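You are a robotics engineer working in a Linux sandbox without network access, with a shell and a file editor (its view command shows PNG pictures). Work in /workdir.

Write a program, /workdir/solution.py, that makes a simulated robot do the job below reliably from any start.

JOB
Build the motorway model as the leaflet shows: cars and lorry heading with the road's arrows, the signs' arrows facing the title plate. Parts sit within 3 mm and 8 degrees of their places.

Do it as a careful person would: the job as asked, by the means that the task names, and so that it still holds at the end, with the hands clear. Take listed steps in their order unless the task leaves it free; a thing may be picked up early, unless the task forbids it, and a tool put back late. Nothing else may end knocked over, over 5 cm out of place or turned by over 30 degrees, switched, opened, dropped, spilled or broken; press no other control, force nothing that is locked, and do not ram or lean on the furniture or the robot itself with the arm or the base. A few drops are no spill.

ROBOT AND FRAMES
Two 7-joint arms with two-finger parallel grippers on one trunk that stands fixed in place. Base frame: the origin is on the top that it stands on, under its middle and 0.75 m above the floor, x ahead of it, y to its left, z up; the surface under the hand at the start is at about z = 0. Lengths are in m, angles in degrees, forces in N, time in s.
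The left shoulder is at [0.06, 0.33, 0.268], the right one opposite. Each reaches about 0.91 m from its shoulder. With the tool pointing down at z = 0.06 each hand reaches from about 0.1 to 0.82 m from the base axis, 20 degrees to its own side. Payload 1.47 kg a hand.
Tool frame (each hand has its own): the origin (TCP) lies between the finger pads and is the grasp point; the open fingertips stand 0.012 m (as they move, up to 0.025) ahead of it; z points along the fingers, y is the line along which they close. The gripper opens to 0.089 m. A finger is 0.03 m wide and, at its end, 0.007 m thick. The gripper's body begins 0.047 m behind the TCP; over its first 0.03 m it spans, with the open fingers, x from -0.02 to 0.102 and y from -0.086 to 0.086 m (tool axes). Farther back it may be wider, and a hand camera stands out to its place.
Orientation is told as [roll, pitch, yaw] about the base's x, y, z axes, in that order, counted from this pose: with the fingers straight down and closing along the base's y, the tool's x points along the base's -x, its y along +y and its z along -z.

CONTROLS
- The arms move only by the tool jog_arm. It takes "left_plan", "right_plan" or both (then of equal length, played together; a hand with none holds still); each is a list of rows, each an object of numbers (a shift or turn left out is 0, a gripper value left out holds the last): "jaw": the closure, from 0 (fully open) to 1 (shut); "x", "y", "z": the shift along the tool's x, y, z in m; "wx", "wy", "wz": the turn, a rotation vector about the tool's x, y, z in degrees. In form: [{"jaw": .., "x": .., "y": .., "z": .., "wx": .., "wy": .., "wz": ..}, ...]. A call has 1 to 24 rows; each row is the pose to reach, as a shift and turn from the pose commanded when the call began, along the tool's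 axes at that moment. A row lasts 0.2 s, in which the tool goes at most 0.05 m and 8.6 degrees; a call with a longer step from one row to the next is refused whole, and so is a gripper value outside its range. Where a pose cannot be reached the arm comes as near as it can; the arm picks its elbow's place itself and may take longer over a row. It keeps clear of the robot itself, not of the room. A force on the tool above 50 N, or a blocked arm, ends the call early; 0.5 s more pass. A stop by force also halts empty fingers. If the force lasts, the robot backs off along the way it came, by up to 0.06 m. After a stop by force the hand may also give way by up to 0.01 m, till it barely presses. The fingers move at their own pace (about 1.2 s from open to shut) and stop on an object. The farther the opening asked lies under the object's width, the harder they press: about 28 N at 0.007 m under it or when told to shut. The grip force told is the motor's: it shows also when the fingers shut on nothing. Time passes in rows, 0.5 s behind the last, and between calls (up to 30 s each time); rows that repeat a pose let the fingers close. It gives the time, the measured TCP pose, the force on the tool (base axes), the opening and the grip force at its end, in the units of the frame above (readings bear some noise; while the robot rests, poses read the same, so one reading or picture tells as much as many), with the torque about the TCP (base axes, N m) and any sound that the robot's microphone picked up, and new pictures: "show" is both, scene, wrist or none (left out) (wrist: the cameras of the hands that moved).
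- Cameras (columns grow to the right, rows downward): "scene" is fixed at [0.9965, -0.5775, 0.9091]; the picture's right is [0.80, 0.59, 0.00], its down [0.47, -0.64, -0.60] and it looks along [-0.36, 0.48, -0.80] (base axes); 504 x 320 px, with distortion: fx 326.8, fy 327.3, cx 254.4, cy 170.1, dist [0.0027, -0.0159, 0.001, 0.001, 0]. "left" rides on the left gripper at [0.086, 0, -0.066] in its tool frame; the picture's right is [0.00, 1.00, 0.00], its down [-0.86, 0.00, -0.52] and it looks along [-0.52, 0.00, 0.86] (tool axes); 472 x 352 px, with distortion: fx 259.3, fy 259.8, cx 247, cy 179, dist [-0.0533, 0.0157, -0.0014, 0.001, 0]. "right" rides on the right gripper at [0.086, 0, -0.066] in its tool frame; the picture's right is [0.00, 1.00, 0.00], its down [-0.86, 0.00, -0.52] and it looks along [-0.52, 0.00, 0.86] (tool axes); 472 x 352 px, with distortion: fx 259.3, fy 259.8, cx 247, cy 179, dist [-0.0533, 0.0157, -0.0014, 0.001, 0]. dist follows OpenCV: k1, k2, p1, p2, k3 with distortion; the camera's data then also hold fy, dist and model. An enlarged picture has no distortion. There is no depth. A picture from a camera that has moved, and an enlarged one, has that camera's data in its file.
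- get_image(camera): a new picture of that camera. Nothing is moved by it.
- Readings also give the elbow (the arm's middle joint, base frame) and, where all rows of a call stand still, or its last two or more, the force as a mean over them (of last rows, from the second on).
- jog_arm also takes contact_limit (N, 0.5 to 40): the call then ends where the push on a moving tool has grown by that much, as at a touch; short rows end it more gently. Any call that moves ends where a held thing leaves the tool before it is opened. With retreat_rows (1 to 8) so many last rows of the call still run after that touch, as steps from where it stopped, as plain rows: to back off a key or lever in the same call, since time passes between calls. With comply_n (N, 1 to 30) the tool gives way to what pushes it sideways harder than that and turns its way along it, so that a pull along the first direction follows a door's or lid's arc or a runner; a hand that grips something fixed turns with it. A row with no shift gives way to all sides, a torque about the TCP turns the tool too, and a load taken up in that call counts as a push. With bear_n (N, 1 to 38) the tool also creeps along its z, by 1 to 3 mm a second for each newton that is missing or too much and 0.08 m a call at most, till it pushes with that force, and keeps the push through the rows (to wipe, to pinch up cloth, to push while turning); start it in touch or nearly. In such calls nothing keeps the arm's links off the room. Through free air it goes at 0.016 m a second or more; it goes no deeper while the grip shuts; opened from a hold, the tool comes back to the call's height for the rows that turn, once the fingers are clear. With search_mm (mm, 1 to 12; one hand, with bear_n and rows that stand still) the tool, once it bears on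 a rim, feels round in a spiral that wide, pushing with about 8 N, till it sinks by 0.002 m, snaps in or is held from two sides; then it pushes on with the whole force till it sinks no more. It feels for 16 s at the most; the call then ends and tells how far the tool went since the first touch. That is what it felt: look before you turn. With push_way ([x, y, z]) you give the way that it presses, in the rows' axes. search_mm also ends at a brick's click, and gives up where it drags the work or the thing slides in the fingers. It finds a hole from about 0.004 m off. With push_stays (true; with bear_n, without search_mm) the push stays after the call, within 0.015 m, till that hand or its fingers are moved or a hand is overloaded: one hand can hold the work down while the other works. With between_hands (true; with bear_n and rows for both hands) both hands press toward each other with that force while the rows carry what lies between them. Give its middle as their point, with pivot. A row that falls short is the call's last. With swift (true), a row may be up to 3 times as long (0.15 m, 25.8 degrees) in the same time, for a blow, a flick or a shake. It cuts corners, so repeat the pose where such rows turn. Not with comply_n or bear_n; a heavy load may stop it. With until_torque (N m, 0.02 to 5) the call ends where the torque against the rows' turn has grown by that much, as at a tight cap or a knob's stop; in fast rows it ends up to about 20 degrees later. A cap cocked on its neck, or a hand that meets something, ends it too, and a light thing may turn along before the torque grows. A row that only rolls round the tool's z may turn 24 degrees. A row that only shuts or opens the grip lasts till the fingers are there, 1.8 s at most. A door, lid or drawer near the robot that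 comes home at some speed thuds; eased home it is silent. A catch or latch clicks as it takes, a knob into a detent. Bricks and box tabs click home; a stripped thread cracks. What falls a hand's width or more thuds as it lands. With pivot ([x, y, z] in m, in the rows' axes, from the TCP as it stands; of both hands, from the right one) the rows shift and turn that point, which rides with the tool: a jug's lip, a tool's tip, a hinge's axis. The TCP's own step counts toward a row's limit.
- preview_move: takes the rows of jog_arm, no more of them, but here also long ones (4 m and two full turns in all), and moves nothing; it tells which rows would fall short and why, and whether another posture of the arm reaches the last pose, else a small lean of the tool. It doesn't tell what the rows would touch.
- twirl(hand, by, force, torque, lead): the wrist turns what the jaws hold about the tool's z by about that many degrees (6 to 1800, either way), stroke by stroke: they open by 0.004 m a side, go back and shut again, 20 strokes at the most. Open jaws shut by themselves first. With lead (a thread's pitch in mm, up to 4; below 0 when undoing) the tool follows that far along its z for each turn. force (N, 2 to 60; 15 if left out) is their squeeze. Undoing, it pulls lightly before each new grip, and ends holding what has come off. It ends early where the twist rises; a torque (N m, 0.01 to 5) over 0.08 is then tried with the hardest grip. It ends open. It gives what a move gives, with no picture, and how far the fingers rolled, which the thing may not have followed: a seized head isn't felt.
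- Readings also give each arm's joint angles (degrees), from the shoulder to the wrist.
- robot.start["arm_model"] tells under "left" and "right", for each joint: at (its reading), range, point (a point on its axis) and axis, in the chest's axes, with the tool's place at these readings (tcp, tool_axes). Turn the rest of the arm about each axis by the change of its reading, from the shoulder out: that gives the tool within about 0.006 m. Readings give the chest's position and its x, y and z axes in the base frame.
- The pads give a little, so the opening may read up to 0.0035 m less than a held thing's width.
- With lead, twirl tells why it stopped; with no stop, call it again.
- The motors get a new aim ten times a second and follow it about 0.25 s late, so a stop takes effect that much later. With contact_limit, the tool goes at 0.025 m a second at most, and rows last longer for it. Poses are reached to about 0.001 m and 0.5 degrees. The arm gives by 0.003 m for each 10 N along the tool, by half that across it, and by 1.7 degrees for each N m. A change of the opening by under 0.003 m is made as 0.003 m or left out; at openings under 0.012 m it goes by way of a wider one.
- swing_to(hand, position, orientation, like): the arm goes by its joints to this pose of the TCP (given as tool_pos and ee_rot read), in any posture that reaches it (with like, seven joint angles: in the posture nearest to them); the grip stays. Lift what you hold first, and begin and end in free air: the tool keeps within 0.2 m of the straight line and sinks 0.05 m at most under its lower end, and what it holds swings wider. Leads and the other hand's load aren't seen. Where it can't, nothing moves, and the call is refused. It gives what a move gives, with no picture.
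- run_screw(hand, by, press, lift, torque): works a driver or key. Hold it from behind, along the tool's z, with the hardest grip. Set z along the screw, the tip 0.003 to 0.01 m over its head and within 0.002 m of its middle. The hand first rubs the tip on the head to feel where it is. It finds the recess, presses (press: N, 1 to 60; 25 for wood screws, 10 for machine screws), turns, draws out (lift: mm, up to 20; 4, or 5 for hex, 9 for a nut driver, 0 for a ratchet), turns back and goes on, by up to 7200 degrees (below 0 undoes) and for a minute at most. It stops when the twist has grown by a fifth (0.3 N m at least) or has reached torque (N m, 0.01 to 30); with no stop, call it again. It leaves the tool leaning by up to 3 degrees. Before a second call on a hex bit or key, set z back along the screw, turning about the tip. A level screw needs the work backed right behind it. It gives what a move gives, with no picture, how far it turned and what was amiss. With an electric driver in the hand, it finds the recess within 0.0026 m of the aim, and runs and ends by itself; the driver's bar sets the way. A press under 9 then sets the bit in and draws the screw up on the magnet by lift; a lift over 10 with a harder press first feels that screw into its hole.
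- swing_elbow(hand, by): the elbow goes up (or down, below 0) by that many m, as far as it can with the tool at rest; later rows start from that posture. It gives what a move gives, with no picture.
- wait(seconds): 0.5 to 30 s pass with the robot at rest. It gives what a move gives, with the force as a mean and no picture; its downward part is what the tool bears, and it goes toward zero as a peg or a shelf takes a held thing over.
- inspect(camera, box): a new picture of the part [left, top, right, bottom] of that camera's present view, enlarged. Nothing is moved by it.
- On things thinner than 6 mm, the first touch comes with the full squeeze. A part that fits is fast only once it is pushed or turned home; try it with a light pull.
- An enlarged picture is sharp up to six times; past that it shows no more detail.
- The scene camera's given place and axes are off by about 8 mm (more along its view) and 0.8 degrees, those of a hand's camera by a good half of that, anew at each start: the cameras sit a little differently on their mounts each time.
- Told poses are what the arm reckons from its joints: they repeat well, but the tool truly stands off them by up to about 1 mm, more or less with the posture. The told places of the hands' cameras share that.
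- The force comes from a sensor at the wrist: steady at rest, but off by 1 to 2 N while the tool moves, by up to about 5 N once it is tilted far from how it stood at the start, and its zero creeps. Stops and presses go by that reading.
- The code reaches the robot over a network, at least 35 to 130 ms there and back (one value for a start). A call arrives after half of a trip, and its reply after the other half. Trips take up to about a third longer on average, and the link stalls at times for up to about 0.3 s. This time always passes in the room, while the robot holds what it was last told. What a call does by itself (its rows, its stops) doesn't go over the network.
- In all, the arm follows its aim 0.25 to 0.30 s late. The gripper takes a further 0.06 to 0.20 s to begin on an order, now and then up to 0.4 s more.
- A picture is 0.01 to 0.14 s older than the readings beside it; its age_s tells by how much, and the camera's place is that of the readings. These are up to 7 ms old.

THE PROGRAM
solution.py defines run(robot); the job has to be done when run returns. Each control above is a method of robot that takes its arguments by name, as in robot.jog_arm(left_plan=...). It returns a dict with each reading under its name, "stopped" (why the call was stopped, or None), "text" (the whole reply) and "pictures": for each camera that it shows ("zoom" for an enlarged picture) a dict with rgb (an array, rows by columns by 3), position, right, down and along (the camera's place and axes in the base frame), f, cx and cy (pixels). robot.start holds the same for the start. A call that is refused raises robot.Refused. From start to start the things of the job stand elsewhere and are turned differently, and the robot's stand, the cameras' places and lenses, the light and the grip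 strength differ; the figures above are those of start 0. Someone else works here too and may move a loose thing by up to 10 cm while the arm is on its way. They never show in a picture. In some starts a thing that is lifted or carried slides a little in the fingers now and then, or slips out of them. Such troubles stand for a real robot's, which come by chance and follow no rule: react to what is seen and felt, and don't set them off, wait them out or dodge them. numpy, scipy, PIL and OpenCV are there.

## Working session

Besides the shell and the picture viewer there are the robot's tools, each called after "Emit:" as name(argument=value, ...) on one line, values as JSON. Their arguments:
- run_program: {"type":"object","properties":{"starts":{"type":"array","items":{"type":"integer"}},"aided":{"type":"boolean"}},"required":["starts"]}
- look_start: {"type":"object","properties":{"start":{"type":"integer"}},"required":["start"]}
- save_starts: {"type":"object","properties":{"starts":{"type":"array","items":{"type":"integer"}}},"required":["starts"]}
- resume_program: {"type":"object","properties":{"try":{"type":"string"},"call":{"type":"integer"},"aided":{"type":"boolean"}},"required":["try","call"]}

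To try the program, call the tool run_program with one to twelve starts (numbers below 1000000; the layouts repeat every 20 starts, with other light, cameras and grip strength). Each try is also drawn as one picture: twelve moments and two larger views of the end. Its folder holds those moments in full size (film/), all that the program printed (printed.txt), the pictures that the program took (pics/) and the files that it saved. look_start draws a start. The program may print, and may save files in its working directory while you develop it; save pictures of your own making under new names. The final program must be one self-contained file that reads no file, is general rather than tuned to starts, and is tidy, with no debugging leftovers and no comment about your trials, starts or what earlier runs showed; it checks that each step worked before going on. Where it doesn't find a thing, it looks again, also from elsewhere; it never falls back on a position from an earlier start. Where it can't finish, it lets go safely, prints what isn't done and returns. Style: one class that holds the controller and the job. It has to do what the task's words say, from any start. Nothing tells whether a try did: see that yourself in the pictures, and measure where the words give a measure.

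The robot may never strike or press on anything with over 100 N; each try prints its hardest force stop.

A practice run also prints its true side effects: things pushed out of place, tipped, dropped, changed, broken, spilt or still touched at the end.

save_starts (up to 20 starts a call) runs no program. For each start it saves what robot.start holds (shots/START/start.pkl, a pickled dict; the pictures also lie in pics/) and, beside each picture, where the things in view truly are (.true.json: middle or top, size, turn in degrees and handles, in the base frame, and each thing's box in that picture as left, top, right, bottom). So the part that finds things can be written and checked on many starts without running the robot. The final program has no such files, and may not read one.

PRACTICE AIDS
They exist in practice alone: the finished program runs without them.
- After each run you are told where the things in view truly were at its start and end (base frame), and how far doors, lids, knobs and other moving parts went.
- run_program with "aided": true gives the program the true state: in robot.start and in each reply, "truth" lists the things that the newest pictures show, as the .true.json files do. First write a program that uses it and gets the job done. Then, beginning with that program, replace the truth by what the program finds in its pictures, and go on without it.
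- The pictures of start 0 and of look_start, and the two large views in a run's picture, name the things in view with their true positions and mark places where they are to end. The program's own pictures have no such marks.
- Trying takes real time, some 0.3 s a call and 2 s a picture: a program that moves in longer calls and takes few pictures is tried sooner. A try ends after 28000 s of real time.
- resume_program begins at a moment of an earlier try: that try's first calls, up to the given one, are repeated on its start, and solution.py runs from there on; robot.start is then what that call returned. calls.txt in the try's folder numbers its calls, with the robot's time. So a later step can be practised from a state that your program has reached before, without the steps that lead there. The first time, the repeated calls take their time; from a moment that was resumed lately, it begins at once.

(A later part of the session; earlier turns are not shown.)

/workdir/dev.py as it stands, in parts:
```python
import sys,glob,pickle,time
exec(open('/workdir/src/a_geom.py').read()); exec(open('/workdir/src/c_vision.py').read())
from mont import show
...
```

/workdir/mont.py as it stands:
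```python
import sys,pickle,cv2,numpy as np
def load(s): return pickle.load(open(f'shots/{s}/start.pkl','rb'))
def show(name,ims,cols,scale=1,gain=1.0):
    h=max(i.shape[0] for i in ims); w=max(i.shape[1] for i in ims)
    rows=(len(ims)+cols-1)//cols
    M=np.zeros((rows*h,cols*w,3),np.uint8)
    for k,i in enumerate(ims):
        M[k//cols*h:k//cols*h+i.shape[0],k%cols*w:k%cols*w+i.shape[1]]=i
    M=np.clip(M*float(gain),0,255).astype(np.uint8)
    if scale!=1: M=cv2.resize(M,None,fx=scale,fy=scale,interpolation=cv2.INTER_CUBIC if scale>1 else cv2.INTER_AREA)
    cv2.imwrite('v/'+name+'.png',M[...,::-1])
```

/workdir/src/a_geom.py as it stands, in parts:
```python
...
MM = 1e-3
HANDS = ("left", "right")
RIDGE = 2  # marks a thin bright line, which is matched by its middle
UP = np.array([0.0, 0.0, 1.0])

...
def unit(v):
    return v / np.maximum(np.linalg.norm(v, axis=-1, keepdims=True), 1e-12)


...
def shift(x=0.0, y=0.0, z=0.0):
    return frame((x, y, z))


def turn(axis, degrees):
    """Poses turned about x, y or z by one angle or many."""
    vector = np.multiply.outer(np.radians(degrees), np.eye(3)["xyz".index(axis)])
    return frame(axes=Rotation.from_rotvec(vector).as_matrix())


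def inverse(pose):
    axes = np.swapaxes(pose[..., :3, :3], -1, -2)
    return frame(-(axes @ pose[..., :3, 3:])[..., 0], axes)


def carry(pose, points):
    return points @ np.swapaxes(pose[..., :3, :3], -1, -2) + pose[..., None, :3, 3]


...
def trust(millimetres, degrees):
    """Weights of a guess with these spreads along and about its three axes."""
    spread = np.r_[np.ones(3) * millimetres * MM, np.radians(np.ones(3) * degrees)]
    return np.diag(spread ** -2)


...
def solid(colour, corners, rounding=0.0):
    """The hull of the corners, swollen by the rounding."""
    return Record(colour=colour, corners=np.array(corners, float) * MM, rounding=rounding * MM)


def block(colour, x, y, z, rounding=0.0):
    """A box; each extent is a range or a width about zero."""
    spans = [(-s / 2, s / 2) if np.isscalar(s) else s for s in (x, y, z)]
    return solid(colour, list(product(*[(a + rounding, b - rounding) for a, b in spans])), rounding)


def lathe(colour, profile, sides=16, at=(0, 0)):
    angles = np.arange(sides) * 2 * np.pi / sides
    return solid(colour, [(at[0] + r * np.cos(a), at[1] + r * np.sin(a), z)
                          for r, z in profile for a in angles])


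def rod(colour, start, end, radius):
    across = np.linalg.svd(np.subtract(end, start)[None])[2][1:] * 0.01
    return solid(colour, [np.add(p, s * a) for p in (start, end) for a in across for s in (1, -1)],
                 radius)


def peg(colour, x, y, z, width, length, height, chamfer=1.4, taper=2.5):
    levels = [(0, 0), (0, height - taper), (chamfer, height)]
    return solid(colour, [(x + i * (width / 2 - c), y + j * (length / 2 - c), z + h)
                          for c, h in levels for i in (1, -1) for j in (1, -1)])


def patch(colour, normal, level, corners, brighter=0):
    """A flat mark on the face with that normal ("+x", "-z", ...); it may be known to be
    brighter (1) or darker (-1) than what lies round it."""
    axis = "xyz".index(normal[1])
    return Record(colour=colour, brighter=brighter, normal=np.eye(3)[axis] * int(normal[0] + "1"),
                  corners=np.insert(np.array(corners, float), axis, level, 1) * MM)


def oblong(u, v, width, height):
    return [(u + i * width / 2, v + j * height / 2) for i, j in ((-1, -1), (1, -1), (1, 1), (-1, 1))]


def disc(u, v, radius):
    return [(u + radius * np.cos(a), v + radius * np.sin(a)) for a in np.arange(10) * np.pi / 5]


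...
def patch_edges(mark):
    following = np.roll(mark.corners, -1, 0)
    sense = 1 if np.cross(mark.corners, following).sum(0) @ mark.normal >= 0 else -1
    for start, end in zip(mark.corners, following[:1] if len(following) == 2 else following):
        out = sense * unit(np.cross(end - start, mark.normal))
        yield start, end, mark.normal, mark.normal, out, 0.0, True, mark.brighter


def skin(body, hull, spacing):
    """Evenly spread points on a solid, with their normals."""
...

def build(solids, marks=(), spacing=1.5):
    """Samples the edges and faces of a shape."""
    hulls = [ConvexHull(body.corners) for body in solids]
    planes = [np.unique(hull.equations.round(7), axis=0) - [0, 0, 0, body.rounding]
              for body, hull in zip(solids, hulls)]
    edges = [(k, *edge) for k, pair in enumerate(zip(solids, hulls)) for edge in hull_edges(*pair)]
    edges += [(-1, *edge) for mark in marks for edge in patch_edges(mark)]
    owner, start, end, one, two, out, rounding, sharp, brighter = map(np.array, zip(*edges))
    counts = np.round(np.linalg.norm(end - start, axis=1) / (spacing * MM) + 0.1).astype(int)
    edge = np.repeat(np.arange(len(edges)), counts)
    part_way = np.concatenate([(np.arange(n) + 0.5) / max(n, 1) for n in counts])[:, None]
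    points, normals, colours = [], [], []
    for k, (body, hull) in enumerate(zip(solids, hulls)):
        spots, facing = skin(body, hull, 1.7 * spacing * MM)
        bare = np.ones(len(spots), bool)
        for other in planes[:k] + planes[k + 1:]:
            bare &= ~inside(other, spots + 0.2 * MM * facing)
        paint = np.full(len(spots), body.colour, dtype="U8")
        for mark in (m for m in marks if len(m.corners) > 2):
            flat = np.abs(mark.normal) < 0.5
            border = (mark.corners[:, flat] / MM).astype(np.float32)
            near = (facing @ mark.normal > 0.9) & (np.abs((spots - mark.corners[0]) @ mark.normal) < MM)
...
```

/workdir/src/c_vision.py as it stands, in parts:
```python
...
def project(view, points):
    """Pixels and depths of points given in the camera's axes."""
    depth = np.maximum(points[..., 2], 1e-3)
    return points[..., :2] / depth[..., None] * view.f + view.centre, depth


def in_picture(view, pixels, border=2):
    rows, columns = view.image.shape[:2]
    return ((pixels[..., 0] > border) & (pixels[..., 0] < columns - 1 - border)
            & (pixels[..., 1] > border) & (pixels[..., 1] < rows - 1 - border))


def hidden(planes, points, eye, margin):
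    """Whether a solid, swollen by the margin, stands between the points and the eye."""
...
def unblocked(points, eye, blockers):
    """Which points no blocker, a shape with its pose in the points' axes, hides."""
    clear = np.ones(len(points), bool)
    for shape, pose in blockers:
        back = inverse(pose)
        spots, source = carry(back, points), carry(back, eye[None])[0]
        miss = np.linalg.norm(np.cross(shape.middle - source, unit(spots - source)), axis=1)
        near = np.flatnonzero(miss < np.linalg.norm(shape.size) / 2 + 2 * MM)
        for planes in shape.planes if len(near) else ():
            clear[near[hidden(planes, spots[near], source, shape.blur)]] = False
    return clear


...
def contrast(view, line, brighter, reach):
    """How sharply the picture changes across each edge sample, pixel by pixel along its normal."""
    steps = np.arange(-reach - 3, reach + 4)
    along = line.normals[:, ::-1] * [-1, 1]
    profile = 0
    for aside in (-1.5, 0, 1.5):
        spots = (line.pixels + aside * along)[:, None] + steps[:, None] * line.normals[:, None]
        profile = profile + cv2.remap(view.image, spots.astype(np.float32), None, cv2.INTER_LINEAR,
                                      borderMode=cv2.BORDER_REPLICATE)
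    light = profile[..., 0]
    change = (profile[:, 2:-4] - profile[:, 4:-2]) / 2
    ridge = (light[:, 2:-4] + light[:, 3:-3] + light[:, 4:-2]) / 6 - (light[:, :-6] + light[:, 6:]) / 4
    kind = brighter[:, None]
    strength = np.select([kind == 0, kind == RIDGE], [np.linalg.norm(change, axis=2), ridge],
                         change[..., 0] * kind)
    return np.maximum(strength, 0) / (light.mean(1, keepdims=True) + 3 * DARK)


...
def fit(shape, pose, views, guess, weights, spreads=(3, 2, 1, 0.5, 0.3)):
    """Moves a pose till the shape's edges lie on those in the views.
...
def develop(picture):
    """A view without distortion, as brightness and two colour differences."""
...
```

View /workdir/v/a.png

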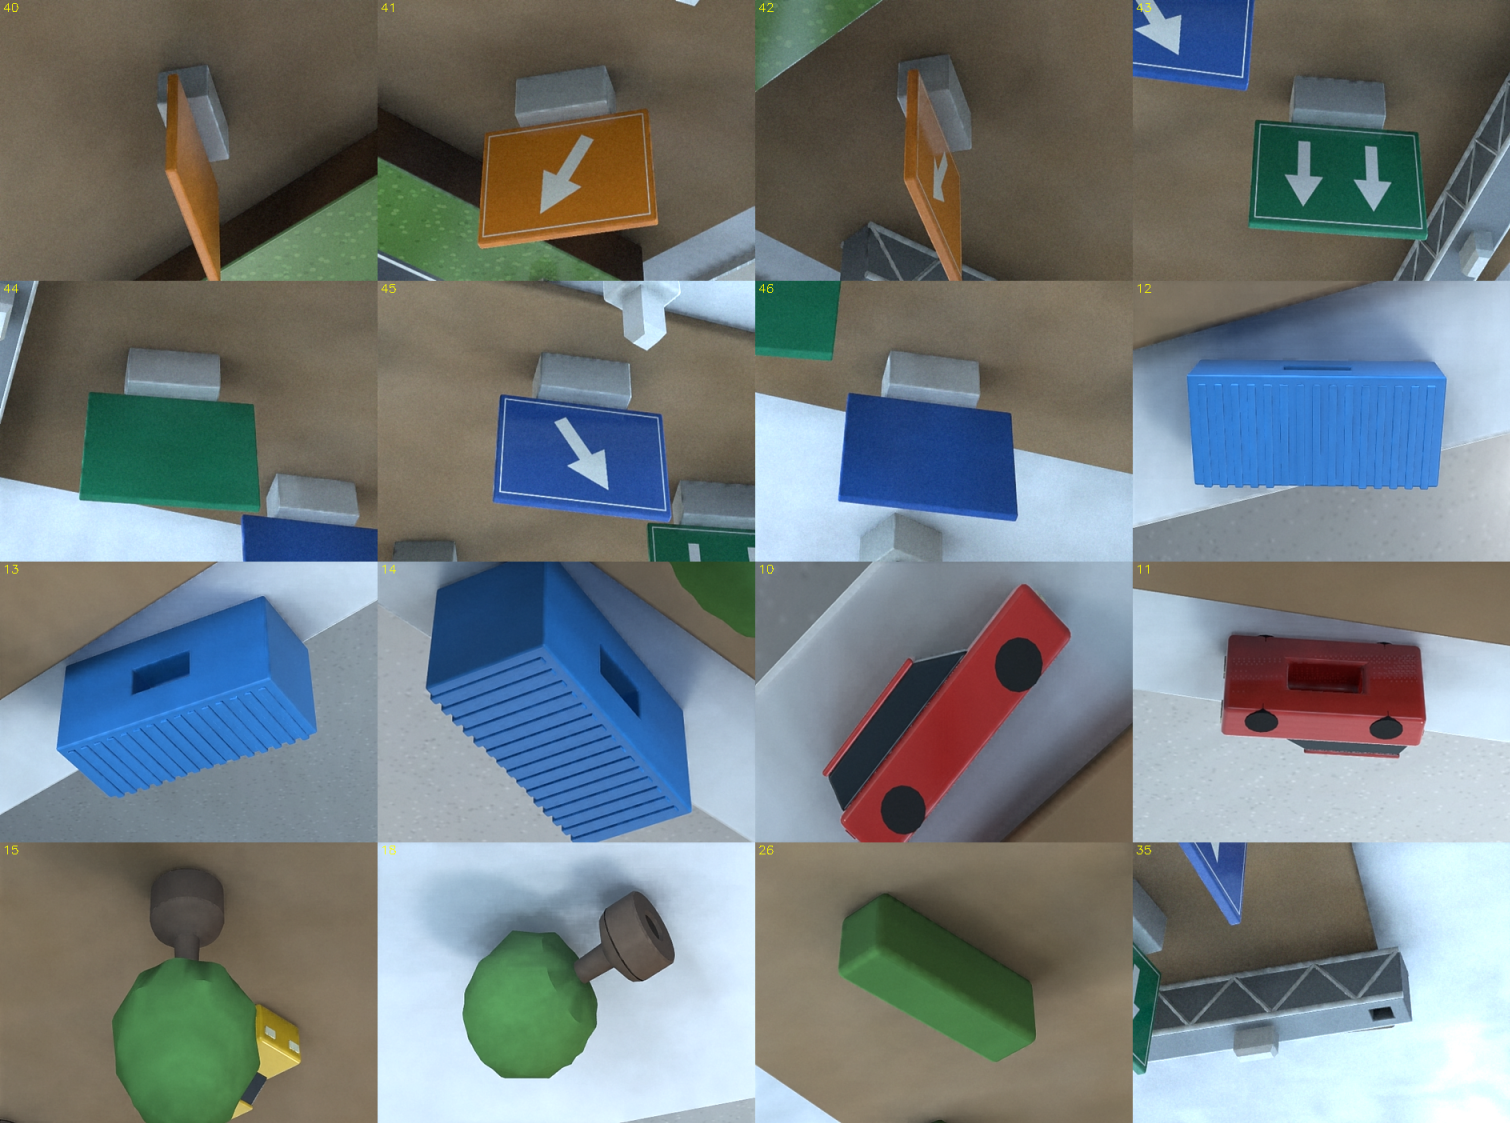

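```bash
cd /workdir; python3 - <<'E'
import re
s=open('src/a_geom.py').read()
s=s.replace('''def build(solids, marks=(), spacing=1.5):
    """Samples the edges and faces of a shape."""''','''def build(solids, marks=(), spacing=1.5, grain=2.5):
    """Samples the edges of a shape at that spacing and its faces at that grain."""''')
s=s.replace("skin(body, hull, 1.7 * spacing * MM)","skin(body, hull, grain * MM)")
open('src/a_geom.py','w').write(s)
s=open('src/c_vision.py').read()
s=s.replace("source, shape.blur)","source, 0.8 * MM)")
open('src/c_vision.py','w').write(s)
E
cat > src/b_shapes.py <<'E'


# ---------------------------------------------------------------- the kit

SIDES = ((1, "+x"), (-1, "-x"))


def car(colour):
    cabin = [(s * 7.7, y, z) for s in (1, -1)
             for y, z in ((9.65, 10.8), (-20.3, 10.8), (3.2, 16), (-18.25, 16))]
    return build([block(colour, 18, 44, (0, 10.8), 1.4), solid("dark", cabin),
                  block(colour, 16.3, (-18.25, 3.2), (16, 17), 0.3)],
                 [patch("dark", side, s * 9.1, disc(y, 3.75, 3.75), -1)
                  for s, side in SIDES for y in (13.5, -13.5)])


def lorry():
    windows = [patch("dark", side, s * 12.3, oblong(38.6, 26.9, 9.5, 8), -1) for s, side in SIDES]
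    return build([block("dark", 24, 92, (0, 12)), block("red", 24.2, (23, 46), (12, 36), 2.5),
                  peg("dark", 0, -14, 12, 6, 16, 8)],
                 windows + [patch("dark", "+y", 46.2, oblong(0, 27.3, 21, 9), -1)])


def tree():
    crown = [(17.2 * np.cos(a), 39.8 + 17 * np.sin(a)) for a in np.radians(np.arange(-75, 76, 30))]
    return build([lathe("brown", [(9.6, 0), (9.6, 8.8), (3.6, 14)]),
                  rod("brown", (0, 0, 12), (0, 0, 28), 3), lathe("green", crown, 12)])


def post():
    return build([block("grey", 22, 22, (0, 13), 1), block("grey", 12, 12, (11, 64), 1),
                  peg("grey", 0, 0, 64, 6, 6, 11, 1.2, 2)])


def beam():
    nodes = np.linspace(-119, 119, 17)
    braces = [patch("grey", side, s * 7.8, [(nodes[k], 2 + 15 * (k % 2)),
                                            (nodes[k + 1], 17 - 15 * (k % 2))], RIDGE)
              for s, side in ((1, "+y"), (-1, "-y")) for k in range(16)]
    holes = [patch("dark", side, z, oblong(x, 0, 6.7, 6.7), -1)
             for side, z in (("+z", 18), ("-z", 0)) for x in (110, -110)]
    return build([block("grey", 238, 16.4, (0, 18))]
                 + [peg("grey", x, 0, 18, 14, 6, 8) for x in (-66, 0, 66)], braces + holes, 2, 3)


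def sign(colour):
    return build([block("grey", 28, 15, (0, 12), 0.4), block(colour, 50, 3, (12, 42.3), 0.4)])


def lamp():
    arms = [rod("grey", (0, 0, 76), (x, 0, 88), 1.25) for x in (20, -20)]
    heads = [block("grey", x, 4.1, (87.5, 90), 0.8) for x in ((19.4, 29), (-29, -19.4))]
    return build([block("grey", 15, 15, (0, 14.7), 0.4), rod("grey", (0, 0, 13), (0, 0, 77), 1.8)]
                 + arms + heads, grain=2)


def model_base():
    """The origin is the middle of its top; the title plate is on the side towards -y."""
    arrow = [(-2, -13.1), (2, -13.1), (2, 1.8), (6.8, 1.8), (0, 15.6), (-6.8, 1.8), (-2, 1.8)]
    marks = [patch("road", "+z", 0, oblong(x, 0, 77, 260), HIDDEN) for x in (49.5, -49.5)]
    for s in (1, -1):
        marks += [patch("white", "+z", 0, [(s * x, -128), (s * x, 128)], RIDGE) for x in (14, 86)]
        marks += [patch("white", "+z", 0, [(s * 50, y - 7), (s * 50, y + 7)], RIDGE)
                  for y in range(121, -120, -34)]
        marks += [patch("white", "+z", 0, [(s * x + u, y + s * v) for u, v in arrow], 1)
                  for x, y in ((32, 100), (32, -100), (68, 105), (68, -105))]
    pegs = [lathe("grey", [(3, 0), (3, 5), (1.6, 8)], 12, place[:2]) if name == "tree"
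            else peg("grey", *place[:3], *PEGS[name.split()[-1]], 8, taper=3)
            for step in LEAFLET_STEPS for name, *place in step if place[2] == 0]
    return build([block("grass", 260, 260, (-16, 0))] + pegs, marks, 2, 8)


def leaflet():
    """The origin is the middle of the board's lower edge; y runs up its face."""
    lines = [[(x, 7), (x, 272)] for x in (-203, -102, 0, 102, 203)]
    lines += [[(-203, y), (203, y)] for y in (7, 95, 184, 272)]
    return build([block("white", 420, (0, 302), (-4, 0))],
                 [patch("dark", "+z", 0, line, -RIDGE) for line in lines]
                 + [patch("road", "+z", 0, oblong(152.5, 45, 69, 70), -1)], 6, 15)


# The leaflet's steps: each part's name, its place on the base (mm) and its turn there.
LEAFLET_STEPS = [
    [("hedge", 0, y, 0, 0) for y in (96, 0, -96)],
    [("white car", -68, 35, 0, 180), ("yellow car", -68, -50, 0, 180), ("red car", 34, -45, 0, 0)],
    [("lorry", 68, 30, 0, 0)],
    [("container", 68, 16, 12, 0)],
    [("tree", x, y, 0, 0) for x, y in ((-110, -8), (-110, -98), (110, -70))],
    [("post", x, 100, 0, 0) for x in (110, -110)],
    [("beam", 0, 100, 64, 0)],
    [("blue sign", -66, 100, 82, 0), ("teal sign", 0, 100, 82, 0), ("orange sign", 66, 100, 82, 0)],
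    [("lamp", 0, y, 0, 0) for y in (48, -48)],
]
PEGS = {"hedge": (6, 16), "car": (6, 16), "lorry": (6, 16), "post": (7, 7), "lamp": (7, 7)}
E
python3 - <<'E'
s=open('/workdir/src/a_geom.py').read()
s=s.replace('''RIDGE = 2  # marks a thin bright line, which is matched by its middle
''','''RIDGE = 2  # marks a thin line, which is matched by its middle
HIDDEN = 3  # marks a patch of colour whose border is not matched
''')
s=s.replace("for mark in marks for edge in patch_edges(mark)]","for mark in marks if mark.brighter != HIDDEN for edge in patch_edges(mark)]")
open('/workdir/src/a_geom.py','w').write(s)
s=open('/workdir/src/c_vision.py').read()
s=s.replace('''    strength = np.select([kind == 0, kind == RIDGE], [np.linalg.norm(change, axis=2), ridge],
                         change[..., 0] * kind)''','''    strength = np.where(kind == 0, np.linalg.norm(change, axis=2),
                        np.sign(kind) * np.where(np.abs(kind) == RIDGE, ridge, change[..., 0]))''')
open('/workdir/src/c_vision.py','w').write(s)
s=open('/workdir/dev.py').read()
s=s.replace("exec(open('/workdir/src/a_geom.py').read()); exec(open('/workdir/src/c_vision.py').read())","for _f in sorted(glob.glob('/workdir/src/*.py')): exec(compile(open(_f).read(),_f,'exec'))")
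open('/workdir/dev.py','w').write(s)
E
python3 - <<'E'
import os; os.chdir('/workdir')
import sys; sys.path.insert(0,'.')
from dev import *
import json
for f in (lambda:car('red'),lorry,tree,post,beam,lambda:sign('blue'),lamp,model_base,leaflet):
    t=time.time(); S=f(); print(len(S.points),len(S.skin),len(S.corners),round(time.time()-t,3))
print(open('shots/0/pics/000_left.true.json').read()[:1500])
print(os.listdir('shots/0/pics'))
E
```

```text
480 451 32 0.008
682 1448 22 0.007
980 752 64 0.011
400 672 36 0.003
1172 1973 12 0.015
364 795 36 0.002
480 514 36 0.005
3102 2424 23 0.07
1024 1153 8 0.004
{"time_s": 0.0, "things": [{"name": "model base", "centre": [0.502, 0.0, 0.018], "size": [0.26, 0.26, 0.024], "yaw": 90.0, "tilt": 0, "foot_top_z": [0.006, 0.03], "box": [66, 95, 242, 231]}, {"name": "model hedge", "centre": [0.304, 0.236, 0.008], "size": [0.016, 0.056, 0.016], "yaw": 168.0, "tilt": 0, "foot_top_z": [0.0, 0.016], "box": [293, 34, 337, 56]}, {"name": "model hedge", "centre": [0.384, 0.233, 0.014], "size": [0.016, 0.056, 0.016], "yaw": -176.0, "tilt": 0, "foot_top_z": [0.006, 0.022], "box": [287, 96, 327, 111]}, {"name": "model hedge", "centre": [0.439, 0.329, 0.014], "size": [0.016, 0.056, 0.016], "yaw": -170.0, "tilt": 0, "foot_top_z": [0.006, 0.022], "box": [343, 129, 381, 147]}, {"name": "white model car", "centre": [0.61, 0.18, 0.014], "size": [0.018, 0.044, 0.017], "yaw": -168.0, "tilt": 0, "foot_top_z": [0.006, 0.023], "box": [255, 212, 279, 226]}, {"name": "yellow model car", "centre": [0.588, 0.327, 0.014], "size": [0.018, 0.044, 0.017], "yaw": 30.0, "tilt": 0, "foot_top_z": [0.006, 0.023], "box": [330, 201, 355, 219]}, {"name": "red model car", "centre": [0.705, 0.067, 0.009], "size": [0.018, 0.044, 0.017], "yaw": 14.0, "tilt": 90, "foot_top_z":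 [0.0, 0.018], "box": [201, 245, 223, 257]}, {"name": "model lorry", "centre": [0.459, 0.512, 0.018], "size": [0.024, 0.092, 0.036], "yaw": 44.0, "tilt": 0, "foot_top_z": [0.0, 0.036], "box": [431, 124, 499, 169]}, {"name": "model container", "centre": [0.709, 0.288, 0.012], "size": [0.023, 0.061, 0.026], "yaw"
['000_scene.png', '000_left.json', '000_left.png', '000_scene.json', '000_scene.true.json', '000_right.true.json', '000_right.png', '000_left.true.json', '000_right.json']
```

```bash
cd /workdir; cat > truth.py <<'E'
import json,glob,numpy as np
NAME={'model base':'base','model hedge':'hedge','white model car':'white car','yellow model car':'yellow car','red model car':'red car','model lorry':'lorry','model container':'container','model tree':'tree','gantry post':'post','model street lamp':'lamp'}
def things(s):
    out=[]
    for f in sorted(glob.glob(f'/workdir/shots/{s}/pics/*.true.json')):
        for t in json.load(open(f))['things']:
            if not any(o['name']==NAME.get(t['name'],t['name']) and o['centre']==t['centre'] for o in out): out.append(dict(t,name=NAME.get(t['name'],t['name'])))
    return out
if __name__=='__main__':
    for s in range(20):
        T=things(s); print(s,len(T),' '.join('%s(%d,%d,%d%s)'%(t['name'][:2] if 'car' not in t['name'] else t['name'][0].upper(),t['centre'][0]*1e3,t['centre'][1]*1e3,t['yaw'],' T%d'%t['tilt'] if t['tilt']>1 else '') for t in T if t['name'] not in('lamp',)))
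E
python3 truth.py
cat > colstat.py <<'E'
from dev import *
from truth import things
from mont import load
SH={'hedge':build([block('green',16,56,(0,16),2)]),'white car':car('white'),'yellow car':car('yellow'),'red car':car('red'),'lorry':lorry(),'container':build([block('blue',23,61,(0,26))]),'tree':tree(),'post':post(),'lamp':lamp(),'base':model_base()}
rows=[]
for s in range(20):
    st=load(s); T=things(s)
    for cam in('left','right','scene'):
        v=develop(st['pictures'][cam]); got={}
        for t in T:
            if t['tilt']>1 or t['name'] not in SH: continue
            S=SH[t['name']]; g=shift(*t['centre'])@turn('z',t['yaw'])@shift(*-S.middle)
            if cam=='scene' and t['name']!='base': continue
            r=fit(S,g,[(v,())],g,trust([12,12,.1],[.1,.1,3]),(9,7,5,3,2,1.5) if cam!='scene' else (15,12,8,5,4,3))
            if r.count<30 or r.support<.55: continue
            seen=inverse(v.pose)@r.pose; eye=inverse(seen)[:3,3]
            px,_=project(v,carry(seen,S.skin)); ok=in_picture(v,px)&((S.normals*unit(eye-S.skin)).sum(1)>.4)
            for pl in S.planes: ok&=~hidden(pl,S.skin,eye,-.3e-3)
            c=v.rgb[px[ok,1].round().astype(int),px[ok,0].round().astype(int)]
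            for p in set(S.paint[ok]):
                if (S.paint[ok]==p).sum()>10: got.setdefault(t['name']+':'+p,[]).append(np.median(c[S.paint[ok]==p],0))
        B=[t for t in T if t['name']=='base'][0]; sh={4:-.3,8:-.3,14:-.3,15:-.3,17:-.3,18:-.3}.get(s,0)
        P=np.array([(x,y+sh,.006) for x in np.arange(.42,.62,.01) for y in np.r_[np.arange(-.38,-.2,.01),np.arange(.2,.38,.01)]])
        px,_=project(v,carry(inverse(v.pose),P)); ok=in_picture(v,px)
        if ok.sum()<50: continue
        mat=np.median(v.rgb[px[ok,1].round().astype(int),px[ok,0].round().astype(int)],0)
        rows.append((s,cam,'mat',mat,mat))
        for k in got:
            for c in got[k]: rows.append((s,cam,k,c,mat))
pickle.dump(rows,open('colstat.pkl','wb'))
def ch(c): c=np.log(c+8); return np.array([c[0]-c[1],c[2]-c[1],c.mean()])
for k in sorted({r[2] for r in rows}):
    A=np.array([ch(r[3]) for r in rows if r[2]==k]); Bb=np.array([ch(r[3])-ch(r[4]) for r in rows if r[2]==k])
    print('%-20s n=%2d raw'%(k,len(A)),np.median(A,0),A.std(0),'rel',np.median(Bb,0),Bb.std(0),np.median([r[3] for r in rows if r[2]==k],0))
E
python3 colstat.py
```

```text
0 16 ba(502,0,90) he(304,236,168) he(384,233,-176) he(439,329,-170) W(610,180,-168) Y(588,327,30) R(705,67,14 T90) lo(459,512,44) co(709,288,-44 T90) tr(514,334,-160) tr(624,242,134) tr(626,567,-168 T79) po(547,-510,-109) po(540,-291,-70)
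1 16 ba(503,29,180) he(439,339,-86) he(440,221,-107) he(377,307,166) W(512,248,-108) Y(598,252,-87) R(671,242,54) lo(356,425,-68) co(462,452,-28 T8) tr(541,388,137) tr(550,586,49 T79) tr(648,366,-75) po(649,-500,-54) po(597,-250,98)
2 16 ba(579,-25,176) he(455,179,-21) he(438,359,-56) he(242,307,-84) W(694,200,-32 T12) Y(554,448,174 T12) R(671,307,-152) lo(376,442,34 T8) co(621,385,123) tr(521,197,-70) tr(599,153,-7) tr(525,367,-149) po(670,-421,141) po(470,-352,-166)
3 16 ba(502,0,90) he(440,357,-116) he(365,252,-98) he(444,241,49) W(603,452,79 T25) Y(580,360,-97) R(495,367,174) lo(282,369,16) co(679,377,71) tr(518,245,-88) tr(533,433,90) tr(667,157,-179) po(585,-492,-117) po(506,-492,-6 T96)
4 16 ba(502,-300,90) he(364,58,-138) he(285,-61,-150) he(433,-43,-74) W(670,-22,77) Y(669,-174,-124) R(462,122,-9) lo(388,156,-117 T8) co(505,-114,-12) tr(587,-23,-123) tr(646,118,132) tr(541,281,169 T78) po(687,-793,-82 T96) po(610,-729,94)
5 16 ba(502,0,90) he(438,191,-81) he(348,294,170) he(409,329,58) W(684,263,131 T16) Y(588,198,-34) R(674,323,-123) lo(399,410,72) co(554,410,121) tr(648,202,90) tr(522,349,152) tr(664,378,64) po(621,-167,-172) po(525,-377,-71)
6 16 ba(502,-50,90) he(285,263,-122) he(458,147,103) he(469,266,-1) W(689,90,-47 T12) Y(675,346,152) R(553,407,-95 T90) lo(408,399,17 T6) co(566,213,-7) tr(658,274,-146) tr(620,379,-24) tr(543,278,20) po(676,-385,-113) po(536,-401,19)
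7 16 ba(502,50,90) he(406,280,57) he(286,317,155) he(465,393,-18) W(677,325,126) Y(636,493,172 T14) R(502,328,-168) lo(433,491,-36 T8) co(678,254,-89) tr(580,241,60) tr(670,193,-152) tr(505,238,9) po(364,-257,67) po(576,-200,-39)
8 16 ba(502,-300,90) he(383,-119,-126) he(431,-70,86) he(275,17,16) W(486,-113,7) Y(620,30,13) R(550,17,47) lo(354,97,60 T7) co(692,-20,-53 T9) tr(538,-89,-121) tr(674,-84,-102) tr(585,132,176) po(470,-516,-2) po(511,-571,131)
9 16 ba(502,0,90) he(417,190,86) he(402,336,-121) he(432,264,54) W(546,171,-91) Y(672,267,-103) R(580,262,5) lo(388,437,14 T8) co(638,405,163) tr(560,417,-140) tr(649,166,-145) tr(668,72,-95) po(652,-264,-113) po(597,-250,98)
10 16 ba(504,-32,-88) he(373,195,-2) he(350,288,24 T12) he(447,309,71) W(483,206,-4) Y(686,225,-134 T14) R(598,437,163) lo(450,419,-179) co(548,252,139) tr(531,429,49) tr(680,158,-110) tr(567,324,114) po(674,-274,163) po(457,-346,92)
11 16 ba(502,0,90) he(442,187,177) he(449,342,135) he(324,318,-159) W(502,221,174) Y(651,419,-49) R(689,326,-95 T12) lo(384,404,93) co(479,453,-88 T18) tr(580,425,93) tr(650,268,3) tr(556,260,-112) po(373,-156,-174) po(581,-433,63)
12 16 ba(502,0,90) he(441,270,99) he(243,318,3) he(340,250,-55 T7) W(641,382,107) Y(616,185,-34) R(528,173,-44) lo(407,400,110) co(695,329,89 T8) tr(629,244,-125) tr(676,62,-11) tr(528,405,158) po(657,-171,104) po(446,-344,80)
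13 16 ba(502,-50,90) he(461,144,48) he(367,280,-166) he(437,272,-121) W(550,191,111) Y(672,100,69) R(631,379,0) lo(437,373,32) co(695,241,87 T8) tr(552,121,-144) tr(555,249,-69) tr(588,347,-74) po(574,-237,148) po(521,-347,22)
14 16 ba(502,-300,90) he(277,-35,54) he(398,-133,-95) he(455,17,-96) W(517,-110,96) Y(675,-179,43) R(593,-7,-138) lo(352,61,17 T11) co(579,98,19) tr(630,-103,-28) tr(513,-63,51) tr(492,66,140) po(568,-476,153) po(449,-583,-63)
15 16 ba(502,-300,90) he(424,-132,-73) he(352,-4,44 T10) he(310,-53,-90) W(638,135,-14) Y(557,-133,-87) R(465,133,-127) lo(357,81,-44) co(690,-191,33 T11) tr(587,53,141) tr(546,-55,-85) tr(681,79,174) po(469,-784,142 T96) po(515,-624,74)
16 16 ba(502,0,90) he(384,180,-33) he(346,258,-44 T90) he(425,253,-19) W(585,262,-14) Y(568,396,82) R(546,453,33 T10) lo(422,460,172 T5) co(667,178,4) tr(535,191,-36) tr(676,403,137) tr(646,335,143) po(412,-181,177) po(517,-363,-17)
17 16 ba(502,-300,90) he(428,34,-66) he(266,-30,123) he(446,-129,10) W(522,59,18) Y(690,-172,123 T12) R(537,-140,91) lo(377,156,82 T11) co(689,-48,148 T11) tr(659,90,7) tr(494,-47,176) tr(604,81,91) po(567,-783,9) po(597,-550,98)
18 16 ba(502,-300,90) he(377,14,126) he(345,-45,84 T8) he(433,9,-17) W(566,36,3) Y(495,-123,43) R(657,-89,179) lo(437,112,47) co(620,115,-43) tr(583,-93,115) tr(494,18,152) tr(550,92,166) po(577,-842,-37) po(540,-571,161)
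19 16 ba(452,-50,90) he(393,108,-80) he(210,223,139) he(348,267,-20) W(512,129,-176) Y(444,282,123) R(504,400,-121 T13) lo(420,370,86) co(615,339,-77) tr(513,185,-107) tr(615,279,128) tr(605,208,161) po(378,-219,129) po(484,-414,72)
base:grass           n=51 raw [-0.32  -0.409  4.192] [0.05  0.093 0.14 ] rel [-0.397 -0.242 -0.119] [0.045 0.093 0.147] [53.897 74.777 48.559]
base:grey            n=51 raw [-0.14  -0.094  4.374] [0.059 0.064 0.224] rel [-0.216  0.091  0.036] [0.059 0.06  0.211] [65.698 77.912 70.979]
base:road            n=51 raw [-0.116  0.076  4.179] [0.033 0.031 0.173] rel [-0.21   0.259 -0.112] [0.029 0.029 0.186] [51.223 58.187 64.859]
base:white           n=51 raw [-0.093  0.044  4.747] [0.029 0.028 0.177] rel [-0.175  0.229  0.44 ] [0.022 0.025 0.172] [ 98.468 109.228 114.991]
container:blue       n=15 raw [-0.579  0.418  4.425] [0.094 0.059 0.214] rel [-0.662  0.606 -0.011] [0.097 0.059 0.197] [ 40.677  78.985 122.499]
hedge:green          n=53 raw [-0.423 -0.515  4.105] [0.1   0.096 0.225] rel [-0.513 -0.32  -0.273] [0.098 0.097 0.173] [45.717 73.763 41.758]
lamp:grey            n=35 raw [-0.085  0.022  4.661] [0.031 0.03  0.208] rel [-0.16   0.193  0.302] [0.016 0.016 0.158] [ 91.277 100.124 101.206]
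lorry:dark           n=10 raw [-0.039  0.053  3.823] [0.046 0.043 0.153] rel [-0.147  0.259 -0.542] [0.022 0.034 0.115] [34.745 37.749 42.302]
lorry:red            n= 8 raw [ 0.915 -0.088  4.243] [0.087 0.046 0.233] rel [ 0.805  0.113 -0.209] [0.065 0.028 0.104] [123.646  45.437  40.231]
mat                  n=60 raw [ 0.081 -0.18   4.341] [0.033 0.031 0.138] rel [0. 0. 0.] [0. 0. 0.] [77.418 71.187 58.689]
post:grey            n=39 raw [-0.11   0.058  4.821] [0.035 0.032 0.205] rel [-0.188  0.226  0.507] [0.019 0.02  0.182] [105.983 118.434 123.625]
red car:dark         n=16 raw [0.563 0.015 3.782] [0.211 0.073 0.204] rel [ 0.451  0.225 -0.58 ] [0.202 0.061 0.182] [48.071 30.817 33.022]
red car:red          n=17 raw [ 0.663 -0.015  4.173] [0.232 0.043 0.145] rel [ 0.582  0.172 -0.229] [0.215 0.037 0.127] [88.795 42.988 42.599]
tree:brown           n=61 raw [ 0.053 -0.137  3.923] [0.056 0.057 0.184] rel [-0.042  0.052 -0.468] [0.059 0.051 0.161] [47.163 43.897 37.158]
tree:green           n=64 raw [-0.413 -0.494  4.191] [0.041 0.048 0.148] rel [-0.507 -0.301 -0.21 ] [0.035 0.044 0.141] [49.646 82.4   47.139]
white car:dark       n=19 raw [-0.115  0.062  4.28 ] [0.036 0.035 0.336] rel [-0.202  0.249 -0.082] [0.032 0.034 0.246] [57.937 64.607 68.074]
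white car:white      n=20 raw [-0.061  0.033  4.992] [0.025 0.025 0.237] rel [-0.165  0.217  0.598] [0.025 0.025 0.179] [127.579 140.917 146.005]
yellow car:dark      n=21 raw [ 0.084 -0.463  3.931] [0.078 0.281 0.305] rel [ 0.025 -0.298 -0.41 ] [0.07  0.27  0.231] [58.922 53.56  28.217]
yellow car:yellow    n=21 raw [ 0.107 -0.616  4.621] [0.055 0.33  0.224] rel [ 0.022 -0.428  0.135] [0.048 0.319 0.25 ] [122.95  111.25   45.997]
```

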